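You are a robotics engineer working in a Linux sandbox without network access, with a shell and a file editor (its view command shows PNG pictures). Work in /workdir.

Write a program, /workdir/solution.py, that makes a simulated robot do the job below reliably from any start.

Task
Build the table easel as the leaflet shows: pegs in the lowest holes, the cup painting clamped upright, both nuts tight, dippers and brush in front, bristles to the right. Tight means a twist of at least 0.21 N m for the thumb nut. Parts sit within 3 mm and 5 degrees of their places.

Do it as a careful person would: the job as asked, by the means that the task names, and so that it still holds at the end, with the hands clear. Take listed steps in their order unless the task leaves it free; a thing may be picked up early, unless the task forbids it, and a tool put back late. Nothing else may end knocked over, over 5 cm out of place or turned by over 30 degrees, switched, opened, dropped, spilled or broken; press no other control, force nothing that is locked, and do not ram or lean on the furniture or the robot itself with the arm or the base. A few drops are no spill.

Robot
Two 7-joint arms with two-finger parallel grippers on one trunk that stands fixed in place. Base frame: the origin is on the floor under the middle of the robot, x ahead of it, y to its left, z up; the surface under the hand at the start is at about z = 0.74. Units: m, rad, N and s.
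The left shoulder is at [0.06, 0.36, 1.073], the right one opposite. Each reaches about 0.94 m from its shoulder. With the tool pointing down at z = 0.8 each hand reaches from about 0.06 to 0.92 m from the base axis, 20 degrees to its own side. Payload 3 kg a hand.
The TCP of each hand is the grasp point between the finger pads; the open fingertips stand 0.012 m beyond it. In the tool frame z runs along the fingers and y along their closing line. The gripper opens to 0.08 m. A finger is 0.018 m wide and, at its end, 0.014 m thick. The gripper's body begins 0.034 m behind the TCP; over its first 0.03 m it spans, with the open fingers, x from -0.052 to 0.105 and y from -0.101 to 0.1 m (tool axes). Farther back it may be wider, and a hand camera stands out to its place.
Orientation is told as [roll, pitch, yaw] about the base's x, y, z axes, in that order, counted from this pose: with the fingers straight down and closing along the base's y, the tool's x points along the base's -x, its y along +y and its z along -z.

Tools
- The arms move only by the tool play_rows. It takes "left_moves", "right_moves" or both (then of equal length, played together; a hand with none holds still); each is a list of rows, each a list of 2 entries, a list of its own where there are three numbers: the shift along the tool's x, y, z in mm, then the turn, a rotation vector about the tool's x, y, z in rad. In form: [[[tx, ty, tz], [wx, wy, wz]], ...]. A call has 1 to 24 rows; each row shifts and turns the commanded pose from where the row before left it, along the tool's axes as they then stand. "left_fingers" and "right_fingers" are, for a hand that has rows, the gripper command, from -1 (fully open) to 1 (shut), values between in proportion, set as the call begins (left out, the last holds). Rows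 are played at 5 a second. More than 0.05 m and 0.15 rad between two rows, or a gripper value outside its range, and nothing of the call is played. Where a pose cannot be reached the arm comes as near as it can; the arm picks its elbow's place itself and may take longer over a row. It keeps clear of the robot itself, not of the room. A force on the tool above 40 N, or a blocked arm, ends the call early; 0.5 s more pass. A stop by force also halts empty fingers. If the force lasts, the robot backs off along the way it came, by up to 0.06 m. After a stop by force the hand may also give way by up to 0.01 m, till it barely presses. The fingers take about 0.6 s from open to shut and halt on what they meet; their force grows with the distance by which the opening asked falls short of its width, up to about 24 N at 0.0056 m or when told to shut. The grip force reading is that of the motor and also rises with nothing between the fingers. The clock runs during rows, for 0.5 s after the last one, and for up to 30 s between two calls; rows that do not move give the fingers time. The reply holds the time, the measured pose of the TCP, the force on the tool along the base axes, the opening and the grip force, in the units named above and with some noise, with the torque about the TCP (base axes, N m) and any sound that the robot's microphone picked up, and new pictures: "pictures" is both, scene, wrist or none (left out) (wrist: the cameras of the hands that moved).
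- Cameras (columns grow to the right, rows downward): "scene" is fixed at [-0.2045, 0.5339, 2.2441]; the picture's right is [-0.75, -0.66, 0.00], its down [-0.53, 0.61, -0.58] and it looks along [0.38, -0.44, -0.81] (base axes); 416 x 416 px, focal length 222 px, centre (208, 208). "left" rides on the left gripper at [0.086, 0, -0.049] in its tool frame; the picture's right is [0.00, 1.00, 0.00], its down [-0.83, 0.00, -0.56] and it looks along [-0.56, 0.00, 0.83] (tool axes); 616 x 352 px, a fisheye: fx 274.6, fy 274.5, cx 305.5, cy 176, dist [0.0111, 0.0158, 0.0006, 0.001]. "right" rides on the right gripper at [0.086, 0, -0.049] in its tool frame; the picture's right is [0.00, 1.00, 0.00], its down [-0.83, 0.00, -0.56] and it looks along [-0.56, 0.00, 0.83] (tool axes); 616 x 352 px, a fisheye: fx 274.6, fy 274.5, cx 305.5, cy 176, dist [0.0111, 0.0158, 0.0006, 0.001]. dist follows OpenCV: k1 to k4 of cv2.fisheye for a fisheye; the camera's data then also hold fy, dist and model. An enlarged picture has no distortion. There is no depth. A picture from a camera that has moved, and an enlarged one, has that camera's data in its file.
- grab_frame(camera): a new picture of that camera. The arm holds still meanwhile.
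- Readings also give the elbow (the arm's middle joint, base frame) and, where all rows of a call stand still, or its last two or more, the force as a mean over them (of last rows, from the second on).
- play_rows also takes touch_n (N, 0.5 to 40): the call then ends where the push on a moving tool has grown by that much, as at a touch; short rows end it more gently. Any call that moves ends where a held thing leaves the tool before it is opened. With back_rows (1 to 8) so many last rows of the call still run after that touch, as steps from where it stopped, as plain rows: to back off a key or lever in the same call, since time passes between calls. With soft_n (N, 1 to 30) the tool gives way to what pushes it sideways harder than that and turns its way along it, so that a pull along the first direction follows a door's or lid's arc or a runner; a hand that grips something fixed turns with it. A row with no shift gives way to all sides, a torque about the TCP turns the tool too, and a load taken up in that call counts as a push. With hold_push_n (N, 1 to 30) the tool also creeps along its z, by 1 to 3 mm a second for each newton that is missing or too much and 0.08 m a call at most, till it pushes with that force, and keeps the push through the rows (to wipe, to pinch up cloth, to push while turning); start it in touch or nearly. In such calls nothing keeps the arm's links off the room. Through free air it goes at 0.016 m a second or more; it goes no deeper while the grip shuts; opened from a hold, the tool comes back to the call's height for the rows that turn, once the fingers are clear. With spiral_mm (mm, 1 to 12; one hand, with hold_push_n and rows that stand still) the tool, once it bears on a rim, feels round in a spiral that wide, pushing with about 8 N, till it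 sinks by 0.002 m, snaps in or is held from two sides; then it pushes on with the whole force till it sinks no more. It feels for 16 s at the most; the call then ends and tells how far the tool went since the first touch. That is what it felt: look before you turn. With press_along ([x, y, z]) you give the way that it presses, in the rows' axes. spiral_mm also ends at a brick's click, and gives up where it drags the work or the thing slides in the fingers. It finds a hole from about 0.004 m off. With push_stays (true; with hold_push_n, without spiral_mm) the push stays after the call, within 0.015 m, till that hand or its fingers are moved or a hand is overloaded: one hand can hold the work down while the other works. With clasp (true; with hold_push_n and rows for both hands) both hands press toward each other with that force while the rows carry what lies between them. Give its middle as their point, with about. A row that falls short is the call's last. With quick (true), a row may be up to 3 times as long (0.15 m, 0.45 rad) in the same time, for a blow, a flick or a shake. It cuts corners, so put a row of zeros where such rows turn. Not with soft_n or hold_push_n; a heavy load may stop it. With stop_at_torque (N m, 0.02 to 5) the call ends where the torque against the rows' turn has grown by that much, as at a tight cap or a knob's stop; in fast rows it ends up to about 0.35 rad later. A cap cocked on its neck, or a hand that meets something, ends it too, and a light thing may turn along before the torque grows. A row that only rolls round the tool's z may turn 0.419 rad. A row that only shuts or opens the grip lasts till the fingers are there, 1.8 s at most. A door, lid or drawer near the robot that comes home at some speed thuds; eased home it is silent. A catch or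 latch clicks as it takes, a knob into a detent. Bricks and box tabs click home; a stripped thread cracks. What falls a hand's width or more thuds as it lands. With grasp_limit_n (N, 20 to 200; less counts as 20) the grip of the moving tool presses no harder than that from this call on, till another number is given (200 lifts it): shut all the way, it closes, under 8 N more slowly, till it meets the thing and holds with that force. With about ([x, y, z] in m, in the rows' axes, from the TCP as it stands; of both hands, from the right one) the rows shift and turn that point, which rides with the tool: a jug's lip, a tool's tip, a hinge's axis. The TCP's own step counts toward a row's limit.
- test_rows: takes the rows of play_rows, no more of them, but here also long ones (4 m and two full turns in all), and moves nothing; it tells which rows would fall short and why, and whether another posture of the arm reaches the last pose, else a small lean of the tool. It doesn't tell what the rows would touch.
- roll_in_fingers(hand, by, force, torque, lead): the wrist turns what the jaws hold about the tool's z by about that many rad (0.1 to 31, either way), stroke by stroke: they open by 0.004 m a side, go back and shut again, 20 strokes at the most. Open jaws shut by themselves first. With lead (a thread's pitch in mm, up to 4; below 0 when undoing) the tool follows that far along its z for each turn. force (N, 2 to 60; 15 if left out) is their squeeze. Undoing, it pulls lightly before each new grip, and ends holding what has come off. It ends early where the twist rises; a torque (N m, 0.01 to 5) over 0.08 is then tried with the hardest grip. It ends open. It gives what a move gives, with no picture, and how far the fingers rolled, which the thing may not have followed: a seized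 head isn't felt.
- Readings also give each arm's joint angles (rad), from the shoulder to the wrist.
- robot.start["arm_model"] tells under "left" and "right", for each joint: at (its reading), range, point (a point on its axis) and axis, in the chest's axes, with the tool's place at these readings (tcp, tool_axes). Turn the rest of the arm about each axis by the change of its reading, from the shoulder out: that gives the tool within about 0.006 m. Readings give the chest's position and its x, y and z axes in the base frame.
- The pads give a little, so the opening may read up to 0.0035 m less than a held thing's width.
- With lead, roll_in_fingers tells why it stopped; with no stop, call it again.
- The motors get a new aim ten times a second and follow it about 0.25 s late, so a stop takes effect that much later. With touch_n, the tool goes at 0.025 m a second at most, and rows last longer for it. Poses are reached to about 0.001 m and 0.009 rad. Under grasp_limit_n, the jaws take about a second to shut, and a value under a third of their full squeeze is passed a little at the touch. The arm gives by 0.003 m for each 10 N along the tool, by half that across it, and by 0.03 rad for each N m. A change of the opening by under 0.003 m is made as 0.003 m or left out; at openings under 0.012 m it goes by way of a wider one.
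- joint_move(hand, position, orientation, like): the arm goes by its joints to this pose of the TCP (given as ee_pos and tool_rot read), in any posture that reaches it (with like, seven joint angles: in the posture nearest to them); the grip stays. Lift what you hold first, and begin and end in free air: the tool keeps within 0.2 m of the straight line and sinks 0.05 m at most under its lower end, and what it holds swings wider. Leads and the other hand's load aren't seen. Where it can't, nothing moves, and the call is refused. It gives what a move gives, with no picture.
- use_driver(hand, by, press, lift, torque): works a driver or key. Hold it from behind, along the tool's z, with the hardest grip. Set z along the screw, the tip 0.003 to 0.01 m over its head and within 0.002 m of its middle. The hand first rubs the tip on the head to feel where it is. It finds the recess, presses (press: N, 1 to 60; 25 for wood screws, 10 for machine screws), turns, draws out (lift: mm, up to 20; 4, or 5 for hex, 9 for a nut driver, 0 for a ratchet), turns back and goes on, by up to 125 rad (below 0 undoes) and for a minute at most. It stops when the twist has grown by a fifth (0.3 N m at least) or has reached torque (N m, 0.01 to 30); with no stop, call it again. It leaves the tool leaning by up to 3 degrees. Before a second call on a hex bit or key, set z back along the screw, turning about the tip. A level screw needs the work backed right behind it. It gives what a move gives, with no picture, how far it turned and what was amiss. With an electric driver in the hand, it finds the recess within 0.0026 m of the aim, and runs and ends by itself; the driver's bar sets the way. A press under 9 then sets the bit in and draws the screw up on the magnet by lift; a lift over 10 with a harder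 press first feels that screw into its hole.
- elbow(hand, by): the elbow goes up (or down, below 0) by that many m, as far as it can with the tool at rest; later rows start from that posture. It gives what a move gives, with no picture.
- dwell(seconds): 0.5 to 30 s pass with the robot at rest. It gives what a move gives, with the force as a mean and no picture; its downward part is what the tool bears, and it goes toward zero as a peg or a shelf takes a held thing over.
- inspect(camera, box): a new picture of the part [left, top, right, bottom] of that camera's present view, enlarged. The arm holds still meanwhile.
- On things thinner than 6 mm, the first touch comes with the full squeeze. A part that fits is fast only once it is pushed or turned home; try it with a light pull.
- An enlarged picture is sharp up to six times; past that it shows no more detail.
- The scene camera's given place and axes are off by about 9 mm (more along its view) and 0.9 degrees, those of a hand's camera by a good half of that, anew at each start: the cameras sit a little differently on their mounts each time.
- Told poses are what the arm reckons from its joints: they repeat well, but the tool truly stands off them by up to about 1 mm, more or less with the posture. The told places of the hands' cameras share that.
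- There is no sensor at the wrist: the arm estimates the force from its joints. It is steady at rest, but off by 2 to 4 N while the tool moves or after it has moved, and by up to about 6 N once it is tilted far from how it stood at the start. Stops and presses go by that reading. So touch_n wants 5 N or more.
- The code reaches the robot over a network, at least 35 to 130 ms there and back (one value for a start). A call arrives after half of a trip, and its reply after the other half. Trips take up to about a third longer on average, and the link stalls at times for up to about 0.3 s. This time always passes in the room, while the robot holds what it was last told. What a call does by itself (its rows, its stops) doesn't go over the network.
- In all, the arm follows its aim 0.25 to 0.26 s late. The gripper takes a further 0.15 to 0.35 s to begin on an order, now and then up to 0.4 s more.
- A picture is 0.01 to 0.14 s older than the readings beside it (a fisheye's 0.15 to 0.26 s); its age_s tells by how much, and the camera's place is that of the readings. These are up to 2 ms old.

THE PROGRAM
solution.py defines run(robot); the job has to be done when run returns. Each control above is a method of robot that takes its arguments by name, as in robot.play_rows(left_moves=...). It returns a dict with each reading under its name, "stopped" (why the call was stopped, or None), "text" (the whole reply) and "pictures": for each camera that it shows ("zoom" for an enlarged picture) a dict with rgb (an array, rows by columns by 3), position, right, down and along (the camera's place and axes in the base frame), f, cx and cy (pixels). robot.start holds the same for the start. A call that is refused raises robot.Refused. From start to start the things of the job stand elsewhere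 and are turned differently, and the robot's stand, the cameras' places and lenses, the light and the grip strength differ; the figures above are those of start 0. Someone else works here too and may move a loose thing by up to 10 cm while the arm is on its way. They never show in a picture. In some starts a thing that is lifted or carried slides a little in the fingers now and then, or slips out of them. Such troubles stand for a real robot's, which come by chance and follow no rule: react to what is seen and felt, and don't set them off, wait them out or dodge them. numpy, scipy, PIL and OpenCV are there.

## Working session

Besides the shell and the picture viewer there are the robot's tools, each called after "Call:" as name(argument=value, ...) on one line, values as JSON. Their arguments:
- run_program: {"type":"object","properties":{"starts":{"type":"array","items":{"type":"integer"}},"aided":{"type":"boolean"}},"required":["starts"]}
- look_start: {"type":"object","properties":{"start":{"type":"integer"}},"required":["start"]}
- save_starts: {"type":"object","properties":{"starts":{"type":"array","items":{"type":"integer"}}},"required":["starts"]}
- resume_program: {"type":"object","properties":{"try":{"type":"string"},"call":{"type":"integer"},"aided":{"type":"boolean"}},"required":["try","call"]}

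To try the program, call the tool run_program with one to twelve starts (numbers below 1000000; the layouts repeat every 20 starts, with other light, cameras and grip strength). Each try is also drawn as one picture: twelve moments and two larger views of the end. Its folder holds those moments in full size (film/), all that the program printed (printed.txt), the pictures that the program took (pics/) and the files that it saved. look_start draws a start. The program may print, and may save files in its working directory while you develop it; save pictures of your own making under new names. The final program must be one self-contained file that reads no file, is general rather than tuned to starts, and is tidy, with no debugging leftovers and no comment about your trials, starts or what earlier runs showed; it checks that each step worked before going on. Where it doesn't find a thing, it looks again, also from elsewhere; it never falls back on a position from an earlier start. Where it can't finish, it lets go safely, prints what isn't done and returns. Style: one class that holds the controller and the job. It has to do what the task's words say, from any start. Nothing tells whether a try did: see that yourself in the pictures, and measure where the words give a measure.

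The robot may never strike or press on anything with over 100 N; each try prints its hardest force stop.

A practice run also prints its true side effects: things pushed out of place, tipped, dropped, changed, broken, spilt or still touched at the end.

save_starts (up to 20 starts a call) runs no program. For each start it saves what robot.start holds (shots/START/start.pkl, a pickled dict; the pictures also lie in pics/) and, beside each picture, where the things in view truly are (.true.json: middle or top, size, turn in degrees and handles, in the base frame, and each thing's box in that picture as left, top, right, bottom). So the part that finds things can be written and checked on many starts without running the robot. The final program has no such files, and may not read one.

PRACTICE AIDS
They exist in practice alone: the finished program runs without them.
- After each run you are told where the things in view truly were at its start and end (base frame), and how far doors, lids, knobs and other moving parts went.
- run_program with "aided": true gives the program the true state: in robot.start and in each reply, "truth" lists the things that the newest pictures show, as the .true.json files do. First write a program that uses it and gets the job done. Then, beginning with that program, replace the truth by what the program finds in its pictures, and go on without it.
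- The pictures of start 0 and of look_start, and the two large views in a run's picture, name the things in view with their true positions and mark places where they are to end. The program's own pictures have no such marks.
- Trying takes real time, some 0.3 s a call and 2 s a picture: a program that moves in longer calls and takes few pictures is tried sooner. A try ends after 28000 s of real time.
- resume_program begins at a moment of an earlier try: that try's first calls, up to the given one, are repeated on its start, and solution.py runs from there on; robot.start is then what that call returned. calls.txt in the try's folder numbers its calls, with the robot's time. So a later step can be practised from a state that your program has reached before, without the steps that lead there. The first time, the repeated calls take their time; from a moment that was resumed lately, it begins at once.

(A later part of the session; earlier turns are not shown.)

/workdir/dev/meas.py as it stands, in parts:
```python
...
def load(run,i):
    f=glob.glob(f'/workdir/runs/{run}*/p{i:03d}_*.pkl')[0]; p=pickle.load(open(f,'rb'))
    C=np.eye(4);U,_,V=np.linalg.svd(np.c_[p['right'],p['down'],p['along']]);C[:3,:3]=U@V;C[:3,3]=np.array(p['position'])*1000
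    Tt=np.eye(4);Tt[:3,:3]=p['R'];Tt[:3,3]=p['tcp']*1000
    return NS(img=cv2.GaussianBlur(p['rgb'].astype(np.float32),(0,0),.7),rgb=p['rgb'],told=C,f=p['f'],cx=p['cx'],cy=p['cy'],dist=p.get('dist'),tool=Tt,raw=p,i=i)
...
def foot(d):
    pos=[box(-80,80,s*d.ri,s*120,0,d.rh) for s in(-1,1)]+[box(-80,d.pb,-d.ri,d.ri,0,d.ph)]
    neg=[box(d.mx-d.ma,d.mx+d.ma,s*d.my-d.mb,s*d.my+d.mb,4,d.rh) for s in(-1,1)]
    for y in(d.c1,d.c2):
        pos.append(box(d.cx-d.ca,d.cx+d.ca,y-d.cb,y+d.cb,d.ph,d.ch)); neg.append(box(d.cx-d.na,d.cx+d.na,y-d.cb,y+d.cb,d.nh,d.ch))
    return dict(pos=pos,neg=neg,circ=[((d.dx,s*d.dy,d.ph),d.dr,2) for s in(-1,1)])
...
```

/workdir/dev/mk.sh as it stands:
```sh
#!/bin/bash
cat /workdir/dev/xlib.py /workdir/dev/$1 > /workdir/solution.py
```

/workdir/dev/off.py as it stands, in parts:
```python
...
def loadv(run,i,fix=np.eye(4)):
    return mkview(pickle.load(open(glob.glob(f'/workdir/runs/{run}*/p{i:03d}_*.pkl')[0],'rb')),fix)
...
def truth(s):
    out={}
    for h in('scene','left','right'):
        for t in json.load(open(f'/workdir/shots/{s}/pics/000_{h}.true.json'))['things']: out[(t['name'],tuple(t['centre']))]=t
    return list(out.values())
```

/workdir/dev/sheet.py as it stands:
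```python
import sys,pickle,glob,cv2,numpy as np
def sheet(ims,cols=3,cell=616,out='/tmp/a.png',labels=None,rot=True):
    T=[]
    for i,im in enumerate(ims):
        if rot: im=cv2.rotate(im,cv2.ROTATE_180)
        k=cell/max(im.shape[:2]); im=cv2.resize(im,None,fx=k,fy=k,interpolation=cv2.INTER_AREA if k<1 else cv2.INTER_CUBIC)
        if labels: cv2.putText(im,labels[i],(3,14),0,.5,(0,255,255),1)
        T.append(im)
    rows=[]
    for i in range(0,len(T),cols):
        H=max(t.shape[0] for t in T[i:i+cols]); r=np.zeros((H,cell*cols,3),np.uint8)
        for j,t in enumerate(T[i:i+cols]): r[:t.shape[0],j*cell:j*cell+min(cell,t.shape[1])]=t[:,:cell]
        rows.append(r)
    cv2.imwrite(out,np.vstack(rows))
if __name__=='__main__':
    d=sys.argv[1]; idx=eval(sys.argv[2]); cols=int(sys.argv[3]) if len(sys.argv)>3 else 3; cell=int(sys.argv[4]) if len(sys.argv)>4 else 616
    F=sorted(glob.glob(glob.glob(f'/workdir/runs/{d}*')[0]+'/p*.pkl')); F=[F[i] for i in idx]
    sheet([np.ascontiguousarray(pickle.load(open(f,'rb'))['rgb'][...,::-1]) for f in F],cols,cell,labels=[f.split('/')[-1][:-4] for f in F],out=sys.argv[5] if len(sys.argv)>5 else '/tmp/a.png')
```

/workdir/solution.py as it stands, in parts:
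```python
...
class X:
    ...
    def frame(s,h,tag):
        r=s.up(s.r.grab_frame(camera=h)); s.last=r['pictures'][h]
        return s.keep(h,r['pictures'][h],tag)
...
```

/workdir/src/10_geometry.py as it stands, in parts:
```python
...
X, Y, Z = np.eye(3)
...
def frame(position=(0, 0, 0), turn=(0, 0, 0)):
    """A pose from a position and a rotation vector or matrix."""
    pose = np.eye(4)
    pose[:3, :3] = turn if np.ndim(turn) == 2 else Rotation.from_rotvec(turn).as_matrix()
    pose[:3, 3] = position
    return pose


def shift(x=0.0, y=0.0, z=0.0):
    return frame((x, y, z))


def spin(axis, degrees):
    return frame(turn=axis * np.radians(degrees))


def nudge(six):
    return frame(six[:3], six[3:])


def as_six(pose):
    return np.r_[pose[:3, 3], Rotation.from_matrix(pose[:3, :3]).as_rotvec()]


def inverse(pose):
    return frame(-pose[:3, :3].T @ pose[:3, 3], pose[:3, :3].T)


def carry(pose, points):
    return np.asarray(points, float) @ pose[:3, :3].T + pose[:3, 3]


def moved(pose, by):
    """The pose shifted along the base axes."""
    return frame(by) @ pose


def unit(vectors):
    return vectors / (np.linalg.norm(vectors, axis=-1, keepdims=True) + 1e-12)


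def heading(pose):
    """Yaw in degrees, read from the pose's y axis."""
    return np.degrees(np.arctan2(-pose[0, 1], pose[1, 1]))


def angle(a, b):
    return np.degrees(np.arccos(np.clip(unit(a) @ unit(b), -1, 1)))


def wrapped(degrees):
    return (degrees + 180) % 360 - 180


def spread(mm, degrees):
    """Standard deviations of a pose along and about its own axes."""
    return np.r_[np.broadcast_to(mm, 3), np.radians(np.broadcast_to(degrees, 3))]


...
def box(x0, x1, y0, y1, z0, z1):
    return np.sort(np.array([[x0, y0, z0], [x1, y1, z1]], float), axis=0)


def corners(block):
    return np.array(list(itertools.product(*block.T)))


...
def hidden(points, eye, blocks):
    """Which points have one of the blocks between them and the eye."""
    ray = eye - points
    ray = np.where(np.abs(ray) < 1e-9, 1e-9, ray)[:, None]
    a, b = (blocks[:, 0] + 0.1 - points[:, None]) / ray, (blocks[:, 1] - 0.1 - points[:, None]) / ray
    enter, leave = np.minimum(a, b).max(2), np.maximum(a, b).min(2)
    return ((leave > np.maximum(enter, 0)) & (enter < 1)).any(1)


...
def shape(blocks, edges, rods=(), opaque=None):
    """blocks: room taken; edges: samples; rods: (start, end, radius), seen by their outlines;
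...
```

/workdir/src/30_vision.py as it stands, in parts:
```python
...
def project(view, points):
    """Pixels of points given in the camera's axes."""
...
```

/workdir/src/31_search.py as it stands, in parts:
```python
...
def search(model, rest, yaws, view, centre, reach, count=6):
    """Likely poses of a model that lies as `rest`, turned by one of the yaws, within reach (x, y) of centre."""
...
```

```bash
cd /workdir; cat > src/35_arm.py <<'E'


# ---------------------------------------------------------------- the arm and its room

HANDS = ('left', 'right')
OTHER = {'left': 'right', 'right': 'left'}
DOWN = spin(Y, 180)
OPEN = 80.0
HAND_BLOCKS = np.array([box(-23, 23, -103, 103, -60, -34), box(-32, 32, -103, 103, -106, -60),
                        box(-52, -20, -18, 18, -83, -45), box(72, 108, -14, 14, -84, -47),
                        box(20, 85, -6, 6, -100, -66), box(-46, 46, -46, 46, -170, -105),
                        box(-75, 0, 0, 88, -146, -106)])
WRIST_BLOCKS = np.array([box(-48, 145, -58, 58, -95, 50)])
FOREARM_BLOCKS = np.array([box(-65, 65, -65, 65, 0, 440)])


def finger_blocks(opening):
    return np.array([box(-half, half, side * opening / 2, side * (opening / 2 + thick), z0, z1) for side in (1, -1)
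                     for half, thick, z0, z1 in ((9, 15, -8, 12), (10.5, 21, -20, -8), (10.5, 27, -34, -20))])


def frames(origins, x_axes, z_axes):
    poses = np.tile(np.eye(4), (len(origins), 1, 1))
    poses[:, :3] = np.stack([x_axes, np.cross(z_axes, x_axes), z_axes, origins], 2)
    return poses


def posture(arm, positions, directions):
    """How the arm stands, elbow up, with the tool at these positions and pointing in these directions."""
    flange = positions - 207 * directions
    side = unit(np.cross(Z, flange - arm.shoulder))
    back = unit(np.cross(side, directions))
    wrist = flange + 88 * back
    span = np.linalg.norm(wrist - arm.shoulder, axis=1, keepdims=True)
    out = (wrist - arm.shoulder) / span
    ahead = (span ** 2 + 327 ** 2 - 393 ** 2) / (2 * span)
    elbow = arm.shoulder + ahead * out + np.sqrt(np.maximum(327 ** 2 - ahead ** 2, 0)) * np.cross(out, side)
    forearm = unit(wrist - elbow)
    bend = np.degrees(np.arctan2(-(forearm * back).sum(1), (forearm * directions).sum(1))) - 12
    return Record(side=side, back=back, span=span[:, 0], bend=bend, lean=np.abs((directions * side).sum(1)),
                  wrist=frames(flange, back, directions), forearm=frames(wrist, unit(np.cross(side, forearm)), -forearm))


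def twist(arm, tools):
    """The last joint's angle in degrees, counted from the middle of its range."""
    back = posture(arm, tools[:, :3, 3], tools[:, :3, 2]).back
    turn = np.arctan2((back * tools[:, :3, 1]).sum(1), (back * tools[:, :3, 0]).sum(1))
    return wrapped(np.degrees(turn) - arm.middle)


def strain(arm, tools):
    """How awkward tool poses are for the arm: 0 at ease, 1 at the limit."""
    stance = posture(arm, tools[:, :3, 3], tools[:, :3, 2])
    return np.max([(stance.span - 660) / 48, (330 - stance.span) / 60, (10 - stance.bend) / 30,
                   (stance.bend - 120) / 30, (stance.lean - 0.3) / 0.45, (np.abs(twist(arm, tools)) - 125) / 30,
                   (0.6 + tools[:, 2, 2]) / 0.4, np.zeros(len(tools))], 0)


def sweep(arm, start, end, step):
    """Tool poses after start up to end, along a straight line and round the free side of the last joint."""
    turns = twist(arm, np.array([start, end])) + arm.middle
    swing = abs(turns[1] - turns[0]) + angle(start[:3, 2], end[:3, 2])
    count = int(max(np.linalg.norm(end[:3, 3] - start[:3, 3]) / step, swing / 7)) + 1
    share = np.linspace(0, 1, count + 1)[1:, None]
    positions = start[:3, 3] + share * (end - start)[:3, 3]
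    directions = unit(start[:3, 2] + share * (end - start)[:3, 2])
    back, turn = posture(arm, positions, directions).back, np.radians(turns[0] + share * (turns[1] - turns[0]))
    return frames(positions, back * np.cos(turn) - np.cross(directions, back) * np.sin(turn), directions)


def rows_through(start, poses, step):
    """Rows for play_rows that lead from start through the poses in steps of at most `step` mm."""
    rows = []
    for end in poses:
        turn = as_six(inverse(start) @ end)[3:]
        count = int(max(np.linalg.norm((end - start)[:3, 3]) / step, np.linalg.norm(turn) / 0.145)) + 1
        stride = start[:3, :3].T @ (end - start)[:3, 3] / count
        rows += [[Rotation.from_rotvec(-turn * k / count).apply(stride).tolist(), (turn / count).tolist()]
                 for k in range(count)]
        start = end
    return rows


def solids(poses, blocks, margin=0.0):
    """Blocks placed at poses: for each its centre, its three axes and its half sizes."""
    poses = np.reshape(poses, (-1, 1, 4, 4))
    placed = np.empty((len(poses), len(blocks), 5, 3))
    placed[:, :, 1:4] = poses[..., :3, :3].swapaxes(-1, -2)
    placed[:, :, 0] = np.einsum('pbij,bi->pbj', placed[:, :, 1:4], blocks.mean(1)) + poses[..., :3, 3]
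    placed[:, :, 4] = (blocks[:, 1] - blocks[:, 0]) / 2 + margin
    return placed


def arm_solids(arm, tools, margin=0.0):
    stance = posture(arm, tools[:, :3, 3], tools[:, :3, 2])
    return np.hstack([solids(tools, HAND_BLOCKS, margin), solids(stance.wrist, WRIST_BLOCKS, margin),
                      solids(stance.forearm, FOREARM_BLOCKS, margin)])


def clearance(moving, fixed, plenty=40.0):
    """For each set of moving solids, the least gap to the fixed ones (negative where they overlap)."""
    def half_extent(items, axes):
        return np.einsum('nai,ni->na', np.abs(axes @ items[:, 1:4].swapaxes(1, 2)), items[:, 4])

    flat = moving.reshape(-1, 5, 3)
    apart = np.abs(flat[:, None, 0] - fixed[:, 0]) - half_extent(flat, np.eye(3))[:, None] - half_extent(fixed, np.eye(3))
    i, j = np.nonzero(apart.max(2) < plenty)
    a, b = flat[i], fixed[j]
    axes = np.hstack([a[:, 1:4], b[:, 1:4], unit(np.cross(a[:, 1:4, None], b[:, None, 1:4]) + 1e-6).reshape(-1, 9, 3)])
    gaps = np.abs(np.einsum('nai,ni->na', axes, b[:, 0] - a[:, 0])) - half_extent(a, axes) - half_extent(b, axes)
    least = np.full(len(flat), plenty)
    np.minimum.at(least, i, gaps.max(1))
    return least.reshape(moving.shape[:2]).min(1)
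E
cat > /tmp/t.py <<'E'
exec(open('/workdir/dev/off.py').read())
st=pickle.load(open('/workdir/shots/0/start.pkl','rb'))
print(st.keys()); print(st['chest position'] if 'chest position' in st else None)
for h in HANDS:
    m=st['arm_model'][h]; print(m['range'][6],m['point'][0])
    arm=Record(shoulder=np.array(m['point'][0])*1000+[0,0,1073],middle=-np.degrees(np.mean(m['range'][6])))
    for i in range(52):
        v=loadv('005',i)
        if v.raw['hand']!=h or i%3: continue
        T=v.tool[None];s=posture(arm,T[:,:3,3],T[:,:3,2]);q=np.degrees(v.raw['state'][h+'_joint angles'])
        print(h,i,'span',s.span,'bend',s.bend,q[5].round(),'twist',twist(arm,T)+arm.middle,-q[6].round(),'q5',q[4].round(),'q4',q[3].round(),'strain',strain(arm,T),'elbow',carry(s.forearm[0],393*Z).round(),np.array(v.raw['state'][h+'_elbow'])*1000, abs(sweep(arm,moved(T[0],X),T[0],30)[-1]-T[0]).max().round(5))
for s in range(20):
    st=pickle.load(open(f'/workdir/shots/{s}/start.pkl','rb'));print(st['chest position'],st['left_ee_pos'],st['right_ee_pos'],st['left_tool_rot'],[t['foot_top_z'] for t in truth(s) if t['name']=='easel foot'])
E
python3 /tmp/t.py
```

```text
dict_keys(['stopped', 'text', 'time_s', 'left_ee_pos', 'left_tool_rot', 'left_contact_force', 'left_ft_torque', 'left_width', 'left_grasp_force', 'left_joint angles', 'left_elbow', 'right_ee_pos', 'right_tool_rot', 'right_contact_force', 'right_ft_torque', 'right_width', 'right_grasp_force', 'right_joint angles', 'right_elbow', 'chest position', 'chest axes', 'pictures', 'arm_model'])
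[0.0, -0.0001, 1.073]
[-3.64774, 2.07694] [0.06, 0.36, 0.0]
left 39 span [705.11] bend [110.3] 110.0 twist [-5.26] 8.0 q5 1.0 q4 50.0 strain [0.94] elbow [ 353.  391. 1216.] [ 354.1  381.9 1212.9] 0.0
left 42 span [529.55] bend [53.54] 54.0 twist [-76.34] 78.0 q5 2.0 q4 112.0 strain [0.] elbow [ 211.  404. 1360.] [ 213.7  396.  1358.9] 0.0
left 45 span [551.62] bend [64.89] 65.0 twist [44.14] -39.0 q5 11.0 q4 107.0 strain [0.] elbow [ 224.  377. 1356.] [ 225.   360.9 1355.2] 0.0
left 48 span [514.59] bend [10.89] 11.0 twist [-4.97] 13.0 q5 9.0 q4 116.0 strain [0.] elbow [ 259.  378. 1331.] [ 260.   374.  1330.9] 0.0
left 51 span [592.72] bend [37.69] 38.0 twist [-47.02] 60.0 q5 16.0 q4 96.0 strain [0.06] elbow [ 287.  420. 1301.] [ 280.  444. 1299.] 0.0
[-3.64774, 2.07694] [0.06, -0.36, 0.0]
right 0 span [516.6] bend [64.65] 65.0 twist [-20.23] -20.0 q5 0.0 q4 115.0 strain [0.] elbow [ 137. -332. 1389.] [ 136.9 -331.  1389. ] 0.0
right 3 span [556.53] bend [33.57] 35.0 twist [-46.82] -64.0 q5 -24.0 q4 105.0 strain [0.] elbow [ 206. -194. 1314.] [ 210. -199. 1314.] 0.0
right 6 span [718.92] bend [84.67] 86.0 twist [84.6] 81.0 q5 -18.0 q4 30.0 strain [1.23] elbow [ 331. -191. 1143.] [ 336.2 -196.  1134. ] 0.0
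right 9 span [719.26] bend [84.02] 87.0 twist [-92.87] -92.0 q5 3.0 q4 25.0 strain [1.23] elbow [ 295. -142. 1138.] [ 296.9 -140.2 1115.7] 0.0
right 12 span [719.57] bend [120.49] 123.0 twist [-12.47] -18.0 q5 3.0 q4 25.0 strain [1.24] elbow [ 362. -283. 1171.] [ 368.1 -284.9 1153.8] 0.0
right 15 span [719.57] bend [120.49] 123.0 twist [-12.47] -18.0 q5 3.0 q4 25.0 strain [1.24] elbow [ 362. -283. 1171.] [ 368.1 -284.9 1153.8] 0.0
right 18 span [499.9] bend [23.03] 23.0 twist [-16.61] -27.0 q5 -14.0 q4 119.0 strain [0.] elbow [ 253. -301. 1331.] [ 257.  -313.9 1329.9] 0.0
right 21 span [499.9] bend [23.03] 23.0 twist [-16.61] -27.0 q5 -14.0 q4 119.0 strain [0.] elbow [ 253. -301. 1331.] [ 257.  -313.9 1329.9] 0.0
right 24 span [567.28] bend [40.28] 39.0 twist [66.] 68.0 q5 1.0 q4 103.0 strain [0.] elbow [ 295. -346. 1300.] [ 298.  -393.8 1293.9] 0.0
right 27 span [567.28] bend [40.28] 39.0 twist [66.] 68.0 q5 1.0 q4 103.0 strain [0.] elbow [ 295. -346. 1300.] [ 298.  -393.8 1293.9] 0.0
right 30 span [630.4] bend [56.06] 56.0 twist [-94.59] -100.0 q5 -11.0 q4 84.0 strain [0.49] elbow [ 305. -247. 1257.] [ 300.  -235.  1255.9] 0.0
right 33 span [630.4] bend [56.06] 56.0 twist [-94.59] -100.0 q5 -11.0 q4 84.0 strain [0.49] elbow [ 305. -247. 1257.] [ 300.  -235.  1255.9] 0.0
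right 36 span [399.2] bend [13.75] 14.0 twist [-20.83] -34.0 q5 -17.0 q4 140.0 strain [0.] elbow [ 196. -307. 1365.] [ 196.9 -310.  1365.1] 0.0
[0.0, -0.0001, 1.073] [0.4813, 0.3006, 1.0941] [0.5786, -0.1688, 1.0917] [0.002, 0.0, -0.002] [[0.752, 0.791]]
[-0.0001, -0.0002, 1.0733] [0.5589, 0.2491, 1.0281] [0.4581, -0.2567, 1.0901] [0.0, -0.002, 0.0] [[0.752, 0.791]]
[0.0002, 0.0, 1.0729] [0.5668, 0.1833, 1.0529] [0.4948, -0.2487, 1.053] [0.0, 0.0, -0.002] [[0.752, 0.791]]
[-0.0001, 0.0, 1.073] [0.5486, 0.1529, 1.0075] [0.6194, -0.2638, 1.0409] [0.0, 0.0, -0.001] [[0.752, 0.791]]
[-0.0, 0.0, 1.0732] [0.5066, 0.1912, 1.0857] [0.5104, -0.2031, 1.1019] [0.002, 0.0, -0.002] [[0.752, 0.791]]
[0.0001, -0.0, 1.073] [0.5642, 0.3457, 1.0761] [0.5249, -0.1489, 1.0114] [0.0, 0.0, 0.0] [[0.752, 0.791]]
[-0.0001, -0.0001, 1.0727] [0.5171, 0.119, 1.0133] [0.5181, -0.2872, 1.0476] [0.0, 0.0, 0.0] [[0.752, 0.791]]
[0.0001, -0.0001, 1.073] [0.4842, 0.17, 1.0719] [0.5773, -0.2492, 1.0825] [0.0, 0.0, 0.0] [[0.752, 0.791]]
[0.0001, 0.0002, 1.0731] [0.5502, 0.2142, 1.0534] [0.5668, -0.2317, 1.0965] [0.0, 0.002, -0.002] [[0.752, 0.791]]
[0.0001, 0.0001, 1.0731] [0.4853, 0.2322, 1.0287] [0.6107, -0.2058, 1.0935] [0.0, 0.0, 0.0] [[0.752, 0.791]]
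[0.0, -0.0, 1.0732] [0.5901, 0.2397, 1.0182] [0.4957, -0.183, 1.0434] [0.0, 0.0, -0.002] [[0.752, 0.791]]
[0.0001, -0.0001, 1.073] [0.5155, 0.2025, 1.1047] [0.5878, -0.3553, 1.0027] [0.0, 0.0, -0.002] [[0.752, 0.791]]
[-0.0001, 0.0001, 1.0731] [0.5513, 0.2553, 1.101] [0.6093, -0.1593, 1.0988] [0.0, 0.0, 0.0] [[0.752, 0.791]]
[0.0001, 0.0001, 1.0731] [0.6631, 0.2162, 1.0476] [0.4811, -0.2074, 1.0869] [0.0, 0.0, 0.0] [[0.752, 0.791]]
[0.0, 0.0002, 1.0728] [0.5274, 0.1984, 1.0614] [0.5144, -0.1879, 1.0246] [0.002, 0.0, -0.003] [[0.752, 0.791]]
[0.0001, -0.0001, 1.0728] [0.6242, 0.2063, 1.0793] [0.5318, -0.2128, 1.0461] [0.0, 0.0, 0.0] [[0.752, 0.791]]
[0.0, -0.0, 1.0731] [0.5727, 0.1032, 1.0925] [0.5007, -0.4012, 1.0372] [0.0, 0.0, 0.0] [[0.752, 0.791]]
[0.0001, 0.0, 1.0729] [0.5096, 0.1818, 1.0115] [0.5069, -0.3146, 0.998] [0.0, 0.0, -0.002] [[0.752, 0.791]]
[-0.0, 0.0001, 1.0731] [0.4857, 0.2612, 1.0056] [0.5347, -0.2483, 1.0947] [0.0, 0.0, -0.002] [[0.752, 0.791]]
[0.0, 0.0001, 1.0731] [0.474, 0.1993, 1.0199] [0.6561, -0.2394, 1.0483] [0.0, 0.0, 0.0] [[0.752, 0.791]]
```

```bash
cd /workdir; python3 - <<'E'
s=open('src/10_geometry.py').read()
s=s.replace('''def carry(pose, points):''','''def adjoint(pose):
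    """Turns a small motion in the pose's axes into the same motion in its parent's."""
    turn = pose[:3, :3]
    return np.block([[turn, np.cross(pose[:3, 3], turn.T).T], [np.zeros((3, 3)), turn]])


def carry(pose, points):''')
open('src/10_geometry.py','w').write(s)
E
cat > src/37_kinds.py <<'E'


# ---------------------------------------------------------------- how each part is handled

def grips(points, width, yaws, pitches, depth=0.0, gap=8.0, cost=0.0, rolls=(0,)):
    """Tool poses in a part's axes. The first of the points and of the pitches is liked best;
    depth is how far beyond the TCP the point lies, gap the play of each open finger."""
    return [Record(pose=shift(*point) @ spin(Z, yaw) @ spin(X, roll) @ spin(Y, -pitch) @ DOWN @ shift(z=-depth),
                   width=width, gap=gap, depth=depth,
                   cost=cost + abs(pitch - pitches[0]) / 10 + abs(roll - rolls[0]) / 10
                   + np.linalg.norm(np.subtract(point, points[0])) / 20)
            for point, yaw, pitch, roll in itertools.product(points, yaws, pitches, rolls)]


def bar_grips(width, height, gap=8.0):
    return grips([(0, y, height) for y in (0, 15, -15, 30, -30)], width, (90, -90), (0, 10, -10, 20, -20), gap=gap)


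def turns(axis, step):
    return [spin(axis, degrees) for degrees in range(0, 360, step)]


def kind(model, holds, alike=(np.eye(4),), draw=20 * Z, leans=(0,)):
    """alike: turns that leave the part the same; draw: its way out of where it lies;
    leans: by how many degrees the fingers may be askew when they take it."""
    return Record(model=model, grips=holds, alike=np.array(alike), draw=draw, leans=leans)


KINDS = {
    'foot': kind(FOOT, grips([(-30, 0, 21)], 47, (0, 180), (0, 10, -10, 20, -20), gap=7)
                 + grips([(19.5, 40, 17), (19.5, -40, 17)], 63, (90, -90), (0, 10, -10, 20, -20), gap=6, cost=3)),
    'upright': kind(UPRIGHT, grips([(0, 0, 200)], 24, (0,), (45, 40, 50, 35, 55)), turns(Z, 180), 40 * Z),
    'peg': kind(PEG, grips([(-15, 0, 0)], 14, (0,), (28, 24, 32, 20), depth=6, gap=6), turns(X, 10), -25 * X),
    'ledge': kind(LEDGE, bar_grips(54, 16), draw=30 * Z),
    'painting': kind(PAINTING, grips([(0, y, 123) for y in (0, 15, -15, 30, -30)], 4, (90, -90),
                                     (0, 10, -10, 20, -20), depth=5), draw=35 * Z, leans=(0, 5, -5, 10, -10, 15, -15)),
    'clamp': kind(CLAMP, bar_grips(49, 15)),
    'rail': kind(RAIL, bar_grips(24, 14.5), turns(Z, 180)),
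    'washer': kind(WASHER, grips([(0, 0, 1.5)], 22, (0,), (10, 0, 20, 30), depth=8, gap=6), turns(Z, 15)),
    'nut': kind(NUT, grips([(0, 0, 11)], 28, (0,), (0,), depth=5, gap=6), turns(Z, 15)),
    'dipper': kind(DIPPER, grips([(0, 0, 24)], 36, (0,), (15, 10, 20, 25, 30, 0), depth=4, gap=5), turns(Z, 15)),
    'brush': kind(BRUSH, grips([(0, y, 0) for y in (-5, 10, -20)], 9, (90, -90), (0,), depth=5, gap=7,
                               rolls=(0, 15, -15, 20, -20, 25, -25, 30, -30))),
}


def step(name, on, seat, entry, holder=None, loose=None):
    """on: the parts that carry it; seat: its place on them; entry: from there to where it first meets them;
    holder: its place in a holder of the tray; loose: roughly where on the tray to search for it."""
    return Record(name=name, kind=KINDS[name.split()[-1]], on=on, seat=shift(*seat), entry=entry,
                  holder=holder, loose=loose)


UPRIGHTS = ('right upright', 'left upright')
LEAFLET = [
    step('foot', (), (0, 0, 0), 0 * Z),
    step('right upright', ('foot',), (35, -100, 4), 26 * Z, holder=(-10, 560, 4)),
    step('left upright', ('foot',), (35, 100, 4), 26 * Z, holder=(-10, 660, 4)),
    step('right peg', ('right upright',), (-8, 0, 45), -18 * X, holder=(-85, 100, 16.5)),
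    step('left peg', ('left upright',), (-8, 0, 45), -18 * X, holder=(-85, 40, 16.5)),
    step('ledge', UPRIGHTS, (-11, 0, 52), 191 * Z, loose=(-220, 590)),
    step('painting', ('ledge',), (-6, 0, 14), 8 * Z, holder=(0, 0, 0)),
    step('clamp', UPRIGHTS, (-8.5, 0, 190), 53 * Z, loose=(-150, 590)),
    step('rail', UPRIGHTS, (0, 0, 215), 28 * Z, loose=(-100, 590)),
    step('right washer', ('right upright',), (0, 0, 227), 16 * Z, holder=(-85, -30, 10)),
    step('left washer', ('left upright',), (0, 0, 227), 16 * Z, holder=(-85, -90, 10)),
    step('right nut', ('right upright',), (0, 0, 230), 13 * Z, loose=(-170, 70)),
    step('left nut', ('left upright',), (0, 0, 230), 13 * Z, loose=(-170, 70)),
    step('right dipper', ('foot',), (-30, -40, 6), 12 * Z, loose=(-170, -60)),
    step('left dipper', ('foot',), (-30, 40, 6), 12 * Z, loose=(-170, -60)),
    step('brush', ('foot',), (-67, 0, 38.5), 5 * Z, holder=(-250, 10, 16.5)),
]
ROOM_BLOCKS = np.array([box(-420, 600, -700, 1300, -60, -11), box(60, 600, 100, 1000, -11, 130),
                        box(100, 600, 350, 1000, 0, 330)])
E
cat > src/50_builder.py <<'E'


# ---------------------------------------------------------------- the job

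MAT_HEIGHT = 752.0
CAMERA_DOUBT = spread(0.6, 0.2)
STILL = [[0, 0, 0], [0, 0, 0]]


class EaselBuilder:
    """Finds the kit with the hand cameras and builds the easel in the leaflet's order.
    Whatever goes wrong in a step is raised as RuntimeError, and the step is tried afresh."""

    def __init__(self, robot):
        self.robot = robot
        self.readings = dict(robot.start)
        self.arms = {hand: self.describe_arm(hand) for hand in HANDS}
        self.parts = {item.name: Record(**vars(item), pose=None, base=None, done=False) for item in LEAFLET}
        self.tray = None

    def describe_arm(self, hand):
        model, picture = self.readings['arm_model'][hand], self.readings['pictures'][hand]
        sense = -np.sign(np.dot(model['axis'][6], model['tool_axes'][2]))
        shoulder = 1000 * np.add(model['point'][1], self.readings['chest position'])
        return Record(shoulder=shoulder, middle=sense * np.degrees(np.mean(model['range'][6])),
                      lens=inverse(self.told(hand)) @ self.told_camera(picture), picture=picture,
                      park=frame(shoulder + (380, 0.25 * shoulder[1], 30)) @ DOWN,
                      lens_error=np.eye(4), tilt=np.eye(3), held=None, grip=None)

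    # ------------------------------------------------------------ readings and plain moves

    def call(self, control, **arguments):
        try:
            reply = getattr(self.robot, control)(**arguments)
        except self.robot.Refused as refusal:
            raise RuntimeError(f'{control} was refused: {refusal}') from refusal
        self.readings.update(reply)
        return reply

    def told(self, hand):
        turn = Rotation.from_euler('xyz', self.readings[f'{hand}_tool_rot']).as_matrix()
        return frame(1000 * np.array(self.readings[f'{hand}_ee_pos']), turn) @ DOWN

    @staticmethod
    def told_camera(picture):
        axes = Rotation.from_matrix(np.c_[picture['right'], picture['down'], picture['along']])
        return frame(1000 * np.array(picture['position']), axes.as_matrix())

    def tool(self, hand):
        told = self.told(hand)
        return frame(told[:3, 3], self.arms[hand].tilt @ told[:3, :3])

    def opening(self, hand):
        return 1000 * self.readings[f'{hand}_width']

    def rows_to(self, hand, poses, stride):
        tilt = self.arms[hand].tilt
        return rows_through(self.told(hand), [frame(pose[:3, 3], tilt.T @ pose[:3, :3]) for pose in poses], stride)

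    def play(self, hand, rows, **options):
        """Plays rows; tells why they were stopped, or None."""
        for first in range(0, len(rows), 24):
            stopped = self.call('play_rows', **{f'{hand}_moves': rows[first:first + 24]}, **options)['stopped']
            if stopped:
                return stopped
        return None

    def move(self, hand, poses, stride=45.0, **options):
        """A move on which nothing should be met."""
        stopped = self.play(hand, self.rows_to(hand, poses, stride) + [STILL] * 2, **options)
        if stopped or np.linalg.norm((self.tool(hand) - poses[-1])[:3, 3]) > 6:
            raise RuntimeError(f'the {hand} hand did not get there ({stopped or "it fell short"})')

    def set_fingers(self, hand, opening):
        self.play(hand, [STILL], **{f'{hand}_fingers': float(np.clip(1 - 2 * opening / OPEN, -1, 1))})

    # ------------------------------------------------------------ where things are

    def base_pose(self, base):
        return np.eye(4) if base is None else self.tool(base) if base in HANDS else self.place(base)

    def place(self, name):
        return self.base_pose(self.parts[name].base) @ self.parts[name].pose

    def set_place(self, name, pose, base):
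        """base: the hand or the part that it moves with, or None."""
        self.parts[name].base, self.parts[name].pose = base, inverse(self.base_pose(base)) @ pose

    def bodies(self, without=()):
        """Pose and blocks of the tray and of every part whose place is known."""
        known = [(self.place(name), part.kind.model.blocks) for name, part in self.parts.items()
                 if part.pose is not None and name not in without]
        return known + ([] if self.tray is None else [(self.tray, TRAY.blocks)])

    def obstacles(self, without=(), arm_of=None):
        room = (shift(900, -300, MAT_HEIGHT) if self.tray is None else self.tray, ROOM_BLOCKS)
        found = [solids(*body)[0] for body in [room, *self.bodies(without)]]
        if arm_of:
            tool = self.tool(arm_of)[None]
            found += [arm_solids(self.arms[arm_of], tool, 20)[0], solids(tool, finger_blocks(self.opening(arm_of)), 10)[0]]
        return np.vstack(found)

    # ------------------------------------------------------------ finding a way

    def free_room(self, hand, tools, fixed):
        """The least gap of the arm, its fingers and its load at each of the tool poses."""
        arm = self.arms[hand]
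        moving = [arm_solids(arm, tools), solids(tools, finger_blocks(self.opening(hand) if arm.held else OPEN))]
        if arm.held:
            part = self.parts[arm.held]
            moving.append(solids(tools @ part.pose, part.kind.model.blocks))
        return clearance(np.hstack(moving), fixed)

    def ways(self, hand, goal):
        """Chains of poses from the tool to the goal, the shortest first."""
        start, shoulder = self.tool(hand), self.arms[hand].shoulder

        def raised(pose, height, pull):
            return moved(pose, max(height - pose[2, 3], 0) * Z + pull * unit((shoulder - pose[:3, 3]) * (1, 1, 0)))

        chains = [[start, goal]]
        for height, first, second in itertools.product(range(820, 1400, 60), (0, 70, 160), (0, 70, 160)):
            chains.append([start, raised(start, height, first), raised(goal, height, second), goal])
        for height, pull in itertools.product(range(880, 1400, 120), (0, 70, 160)):
            chains.append([start, raised(start, height, pull), raised(self.arms[hand].park, height, 0),
                           raised(goal, height, pull), goal])
        return sorted(chains, key=lambda chain: np.linalg.norm(np.diff(np.array(chain)[:, :3, 3], axis=0), axis=1).sum())

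    def route(self, hand, goal):
        arm = self.arms[hand]
        fixed = self.obstacles([arm.held], OTHER[hand])
        ends = np.array([self.tool(hand), goal])
        end_room, most_strain = self.free_room(hand, ends, fixed), max(1.05, strain(arm, ends).max() + 0.05)
        for wanted, chain in itertools.product((25, 10), self.ways(hand, goal)):
            legs = [leg for leg in zip(chain, chain[1:]) if not np.allclose(*leg)] or [(chain[0], goal)]
            tools = np.vstack([sweep(arm, *leg, 15) for leg in legs])
            if strain(arm, tools).max() > most_strain:
                continue
            from_ends = np.linalg.norm(tools[:, None, :3, 3] - ends[:, :3, 3], axis=2)
            needed = np.minimum(wanted, (end_room - 1 + from_ends * wanted / 120).min(1))
            if (self.free_room(hand, tools, fixed) >= needed).all():
                return list(np.vstack([sweep(arm, *leg, 35 if arm.held else 45) for leg in legs]))
        return None

    def travel(self, hand, goal, **options):
        """Goes to a pose through free air; the other hand makes way if it has to."""
        other = OTHER[hand]
        near = self.free_room(hand, goal[None], arm_solids(self.arms[other], self.tool(other)[None], 20)[0])[0] < 10
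        poses = None if near and not self.arms[other].held else self.route(hand, goal)
        if poses is None and not self.arms[other].held and not self.parked(other):
            self.move(other, self.route(other, self.arms[other].park) or [self.tool(other)], 50)
            poses = self.route(hand, goal)
        if poses is None:
            raise RuntimeError(f'no free way for the {hand} hand')
        self.move(hand, poses, 49, **options)

    def parked(self, hand):
        return np.linalg.norm((self.tool(hand) - self.arms[hand].park)[:3, 3]) < 20

    # ------------------------------------------------------------ looking

    def view_of(self, hand, picture):
        arm, tool = self.arms[hand], self.tool(hand)
        mount = inverse(self.told(hand)) @ self.told_camera(picture)
        image = cv2.GaussianBlur(np.sqrt(np.asarray(picture['rgb'], np.float32) / 255), (0, 0), 0.7)
        return Record(image=image, camera=tool @ mount @ arm.lens_error, f=picture['f'], dist=picture.get('dist'),
                      centre=np.array([picture['cx'], picture['cy']]) - 0.5, grain=0.015,
                      hand=(tool, finger_blocks(self.opening(hand)) + [[-2], [2]]),
                      other=(self.tool(OTHER[hand]), np.vstack([HAND_BLOCKS, finger_blocks(self.opening(OTHER[hand]))])))

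    def snap(self, hand, points=None):
        """A picture; given points, one that is enlarged round them."""
        if points is not None:
            whole = self.view_of(hand, self.arms[hand].picture)
            lens = self.tool(hand) @ self.arms[hand].lens @ self.arms[hand].lens_error
            pixels, size = project(whole, carry(inverse(lens), points)), np.array(whole.image.shape[1::-1])
            low, high = np.clip([pixels.min(0), pixels.max(0)], 0, size)
            half = np.minimum(np.maximum((high - low) / 2 + 8, 50), size / 2)
            if half.max() < 220:
                middle = np.clip((low + high) / 2, half, size - half)
                reply = self.call('inspect', camera=hand, box=[int(edge) for edge in (*(middle - half), *(middle + half))])
                return self.view_of(hand, reply['pictures']['zoom'])
        return self.view_of(hand, self.call('grab_frame', camera=hand)['pictures'][hand])

    def viewpoints(self, hand, points, distances, elevations, without=(), room=20):
        """Reachable, free tool poses whose camera is aimed at the points, and the share of them that each sees."""
        arm, middle = self.arms[hand], points.mean(0)
        tools = np.array([frame(middle) @ spin(Z, yaw) @ spin(Y, elevation) @ frame(turn=np.c_[Y, Z, X])
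                          @ shift(z=-distance) @ inverse(arm.lens)
                          for yaw, elevation, distance in itertools.product(range(0, 360, 15), elevations, distances)])
        tools = tools[strain(arm, tools) < 0.8]
        tools = tools[self.free_room(hand, tools, self.obstacles([arm.held], self.busy(OTHER[hand]))) >= room]
        screens = self.bodies(without)
        if self.busy(OTHER[hand]):
            screens.append((self.tool(OTHER[hand]), np.vstack([HAND_BLOCKS, finger_blocks(self.opening(OTHER[hand]))])))
        eyes = np.repeat((tools @ arm.lens)[:, :3, 3], len(points), 0)
        targets = np.tile(points, (len(tools), 1))
        blocked = np.any([hidden(carry(inverse(pose), targets), carry(inverse(pose), eyes), blocks)
                          for pose, blocks in screens], 0)
        return tools, 1 - blocked.reshape(len(tools), len(points)).mean(1)

    def busy(self, hand):
        return hand if self.arms[hand].held else None

    def look(self, hand, points, distances=(260, 330), elevations=(45, 60, 75), without=(), unlike=()):
        """Goes where the camera sees the points well, from another side than the views in `unlike`."""
        arm = self.arms[hand]
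        tools, seen = self.viewpoints(hand, points, distances, elevations, without)
        if not len(tools):
            raise RuntimeError(f'the {hand} camera finds no place to look from')
        rays = unit(points.mean(0) - (tools @ arm.lens)[:, :3, 3])
        cost = (10 * (1 - seen) + strain(arm, tools) + np.abs(twist(arm, tools) - twist(arm, self.tool(hand)[None])) / 120
                + np.linalg.norm((tools - self.tool(hand))[:, :3, 3], axis=1) / 400
                + np.linalg.norm(points.mean(0) - (tools @ arm.lens)[:, :3, 3], axis=1) / 100)
        for view in unlike:
            cost += 6 * (rays @ unit(points.mean(0) - view.camera[:3, 3])) ** 2
        self.travel(hand, tools[np.argmin(cost)], **{f'{hand}_fingers': -1})
        return self.snap(hand, points)

    def extent(self, name, margin=0.0):
        return carry(self.place(name), corners(self.parts[name].kind.model.bounds + [[-margin], [margin]]))

    def observe(self, doubts, views):
        """Corrects the places of the parts in `doubts` (name: spread) from the views, allowing each view
        a small error of its own. Gives each part's best score."""
        names = list(doubts)
        places = [self.place(name) for name in names]
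        information = np.diag(1 / np.hstack([*doubts.values(), *[CAMERA_DOUBT] * len(views)]) ** 2)
        evidence, scores = np.zeros(len(information)), dict.fromkeys(names, 0.0)
        for (i, name), (j, view) in itertools.product(enumerate(names), enumerate(views, len(names))):
            found = fit(self.parts[name].kind.model, places[i], [view], np.hypot(doubts[name], spread(1.2, 0.4)),
                        [view.other, *self.bodies([name])])
            scores[name] = max(scores[name], found.score)
            if found.score < 0.5:
                continue
            camera = inverse(places[i]) @ view.camera
            depth = np.r_[0.004 * camera[:3, 3], 0, 0, 0]
            weight = np.linalg.inv(9 * np.linalg.inv(found.information) + np.outer(depth, depth))
            link = np.zeros((6, len(information)))
            link[:, 6 * i:6 * i + 6], link[:, 6 * j:6 * j + 6] = np.eye(6), adjoint(camera)
            information += link.T @ weight @ link
            evidence += link.T @ weight @ as_six(inverse(places[i]) @ found.pose)
        for name, place, change in zip(names, places, np.linalg.solve(information, evidence).reshape(-1, 6)):
            self.set_place(name, place @ nudge(change), self.parts[name].base)
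        return scores

    def detect(self, model, rests, yaws, view, centre, reach, doubt, cover=()):
        """The best fit of a model anywhere within reach of centre."""
        guesses = [guess for rest in rests for guess in search(model, rest, yaws, view, centre, reach)]
        return sorted((fit(model, guess, [view], doubt, cover) for guess in guesses), key=lambda found: -found.score)

    # ------------------------------------------------------------ getting to know the place

    def calibrate(self, hand):
        """Finds how the camera sits on the hand, and the hand's tilt, from views of the foot."""
        arm, sights = self.arms[hand], []
        tools, _ = self.viewpoints(hand, self.extent('foot'), (290,), (35, 50, 65, 80), ['foot'], room=40)
        chosen = [int(np.argmin(np.linalg.norm(tools - self.tool(hand), axis=(1, 2))))]
        while len(chosen) < 6:
            apart = np.linalg.norm(tools[:, None, :3, :3] - tools[chosen, :3, :3], axis=(2, 3))
            chosen.append(int(np.argmax(apart.min(1))))
        tools = tools[chosen]
        order = np.argsort(twist(arm, tools) * np.sign(arm.middle))
        for tool in tools[order[::-1]]:
            self.travel(hand, tool)
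            view = self.snap(hand, self.extent('foot', 15))
            found = fit(FOOT, self.place('foot'), [view], spread(10, 1.5), [view.other])
            if found.score > 0.62:
                sights.append((self.told(hand), inverse(view.camera) @ found.pose))
        if len(sights) < 5:
            raise RuntimeError(f'the {hand} camera did not see the foot often enough')
        rough = shift(*self.place('foot')[:2, 3], MAT_HEIGHT) @ spin(Z, heading(self.place('foot')))
        usual = np.r_[spread(6, 0.8), spread((30, 30, 1.5), (0.05, 0.05, 5)), np.full(3, 0.007)]

        def misfit(errors):
            tilt = Rotation.from_rotvec(errors[12:]).as_matrix()
            return np.hstack([as_six(inverse(rough @ nudge(errors[6:12])) @ frame(told[:3, 3], tilt @ told[:3, :3])
                                     @ arm.lens @ nudge(errors[:6]) @ sight) / spread(0.3, 0.08)
                              for told, sight in sights] + [errors / usual])

        solution = least_squares(misfit, np.zeros(15), x_scale=usual, loss='soft_l1', f_scale=2)
        if np.abs(solution.fun[:-15]).max() > 8:
            raise RuntimeError(f'the views of the {hand} camera disagree')
        arm.lens_error, arm.tilt = nudge(solution.x[:6]), Rotation.from_rotvec(solution.x[12:]).as_matrix()
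        self.set_place('foot', rough @ nudge(solution.x[6:12]), None)
        return solution

    def find_tray(self, views):
        best = max((found for view in views for found in
                    self.detect(TRAY, [shift(z=MAT_HEIGHT)], range(-15, 16), view, np.array([870.0, -280, 0]),
                                (130, 220), spread(8, 1.5))), key=lambda found: found.score)
        if best.score < 0.55:
            raise RuntimeError('the mat was not found')
        self.tray = shift(*best.pose[:2, 3], MAT_HEIGHT) @ spin(Z, heading(best.pose))
        for name, part in self.parts.items():
            if part.holder:
                self.set_place(name, self.tray @ shift(*part.holder), None)

    def find_loose(self, name, view, centre, reach):
        part = self.parts[name]
        yaws = range(0, 360 // len(part.kind.alike), 3) if len(part.kind.alike) < 3 else [0]
        model, others = part.kind.model, self.bodies([name])
        fixed = np.vstack([solids(*body)[0] for body in others[:-1]])
        doubt = spread((5, 5, 3), (8, 3, 2)) if len(yaws) > 1 else spread((2, 2, 1.5), 1)
        finds = self.detect(model, [shift(z=MAT_HEIGHT)], yaws, view, centre, reach, doubt, [view.other])
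        if len(part.kind.alike) == 1:
            finds.append(fit(model, finds[0].pose @ spin(Z, 180), [view], doubt, [view.other]))
        finds = [found for found in finds if found.score > 0.6 and clearance(solids(found.pose, model.blocks), fixed)[0] > -9]
        if not finds:
            raise RuntimeError(f'the {name} was not found')
        best = max(finds, key=lambda found: found.score)
        self.set_place(name, best.pose, None)
        return best

    def survey(self):
        first = {hand: self.view_of(hand, self.readings['pictures'][hand]) for hand in HANDS}
        self.find_tray([first['right']])
        self.find_loose('foot', first['left'], carry(self.tray, (-150, 280, 0)), (200, 260))
        for hand in ('right', 'left'):
            self.calibrate(hand)
        view = self.look('right', carry(self.tray, corners(box(-285, 35, -130, 150, 0, 0))), (380,), (55, 65), self.parts)
        self.find_tray([view])
        for name in ('right nut', 'left nut', 'right dipper', 'left dipper'):
            self.find_loose(name, view, carry(self.tray, (*self.parts[name].loose, 0)), 110)
        view = self.look('left', carry(self.tray, corners(box(-360, -40, 430, 800, 0, 0))), (380,), (65, 75), self.parts)
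        for name in ('ledge', 'clamp', 'rail'):
            self.find_loose(name, view, carry(self.tray, (*self.parts[name].loose, 0)), 160)
#MORE#


def run(robot):
    EaselBuilder(robot).run()
E
cat > dev/tail.py <<'E'


# ======================================================== development only
import pickle, os, glob, traceback
np.set_printoptions(precision=2, suppress=True, linewidth=200)
DEV = Record(calls=0, n=0, t0=time.time(), quiet=False)
def show(T): return f"{T[:3,3]} {Rotation.from_matrix(T[:3,:3]).as_euler('xyz',degrees=True)}"
def log(*a): print(f'[{DEV.calls}]', *a)
class Proxy:
    def __init__(s, robot): s.r = robot; s.start = robot.start; s.Refused = robot.Refused
    def __getattr__(s, k):
        def f(**kw):
            r = getattr(s.r, k)(**kw); DEV.calls += 1
            for l in r['text'].split('\n'):
                if l and not l.startswith(('left_','right_','time_s','chest','left joints','right joints','taken','every row')) and 'times; it has' not in l: log('   >>', k, l[:300])
            if r.get('stopped'): log('   STOP', r['stopped'][:200])
            return r
        return f
_snap = EaselBuilder.snap
def snap(self, hand, points=None):
    v = _snap(self, hand, points); v.n = DEV.n; DEV.n += 1
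    d = dict(vars(v)); d['image'] = (v.image * 255).round().astype(np.uint8); d['fits'] = []; d['call'] = DEV.calls
    v.dump = d; pickle.dump(d, open(f'v{v.n:03d}.pkl', 'wb'))
    return v
EaselBuilder.snap = snap
_fit = fit
def fit(model, guess, views, doubt, cover=(), search=True):
    r = _fit(model, guess, views, doubt, cover, search)
    name = [k for k, m in globals().items() if m is model][0]
    for v in views:
        if hasattr(v, 'dump'):
            v.dump['fits'].append(dict(name=name, guess=guess, pose=r.pose, score=r.score, doubt=doubt, cover=list(cover), count=r.count))
            pickle.dump(v.dump, open(f'v{v.n:03d}.pkl', 'wb'))
            if not DEV.quiet: log(f'   fit v{v.n} {name} score {r.score:.2f} n {r.count} change', as_six(inverse(guess) @ r.pose) * [1, 1, 1, 57.3, 57.3, 57.3])
    return r
def wrap(name, before=None, after=None):
    f = getattr(EaselBuilder, name, None)
    if f is None: return
    def g(self, *a, **k):
        if before: before(self, *a, **k)
        r = f(self, *a, **k)
        if after: after(self, r, *a, **k)
        return r
    setattr(EaselBuilder, name, g)
def save(self, tag):
    d = {k: v for k, v in vars(self).items() if k != 'robot'}
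    pickle.dump((d, DEV.calls, DEV.n), open(f'state_{DEV.calls:04d}.pkl', 'wb'))
    log(f'=== STATE {tag} robot time {self.readings["time_s"]} real {time.time() - DEV.t0:.0f}')
def restore(robot, runid, call):
    self = EaselBuilder.__new__(EaselBuilder)
    d, DEV.calls, DEV.n = pickle.load(open(glob.glob(f'/workdir/runs/{runid}*/state_{call:04d}.pkl')[0], 'rb'))
    vars(self).update(d); self.robot = Proxy(robot); self.readings.update(robot.start)
    for item in LEAFLET: vars(self.parts[item.name]).update(vars(item))
    return self
def quiet(v): DEV.quiet = v
wrap('detect', lambda s, *a, **k: quiet(True), lambda s, r, *a, **k: (quiet(False), log('   detect', np.array([f.score for f in r[:6]]))))
wrap('calibrate', None, lambda s, r, h: log('calib', h, r.x[:3], r.x[3:6] * 1000, 'tilt', r.x[12:] * 1000, 'foot', show(s.place('foot')), 'res', np.abs(r.fun[:-15]).reshape(-1, 6).max(0)))
wrap('find_loose', None, lambda s, r, n, *a, **k: log('found', n, show(s.place(n))))
wrap('find_tray', None, lambda s, r, *a: log('tray', show(s.tray)))
wrap('observe', None, lambda s, r, d, v: [log('   obs', n, show(s.place(n))) for n in d])
E
cat > dev/build.sh <<'E'
#!/bin/bash
# build.sh            -> clean final file;  build.sh X.py -> with dev tail and X.py
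cd /workdir
python3 - "$@" <<'P'
import glob,sys
parts={f:open(f).read() for f in sorted(glob.glob('src/*.py'))}
more=''.join(v for f,v in parts.items() if f.startswith('src/6'))
s=''.join(v for f,v in parts.items() if not f.startswith('src/6')).replace('#MORE#\n',more)
import re
s=re.sub(r'\n+(# -{60,} )',r'\n\n\n\1',s)
if len(sys.argv)>1: s+=open('dev/tail.py').read()+open('dev/'+sys.argv[1]).read()
open('solution.py','w').write(s); compile(s,'solution.py','exec')
P
E
chmod +x dev/build.sh
cat > dev/x.py <<'E'
def run(robot):
    b = EaselBuilder(Proxy(robot))
    b.survey(); save(b, 'survey')
E
dev/build.sh x.py; python3 - <<'E'
s=open('/workdir/src/10_geometry.py').read()
s=s.replace('''    ray = eye - points
''','''    ray = eye - points
''')
E
```

```text
(no output)
```

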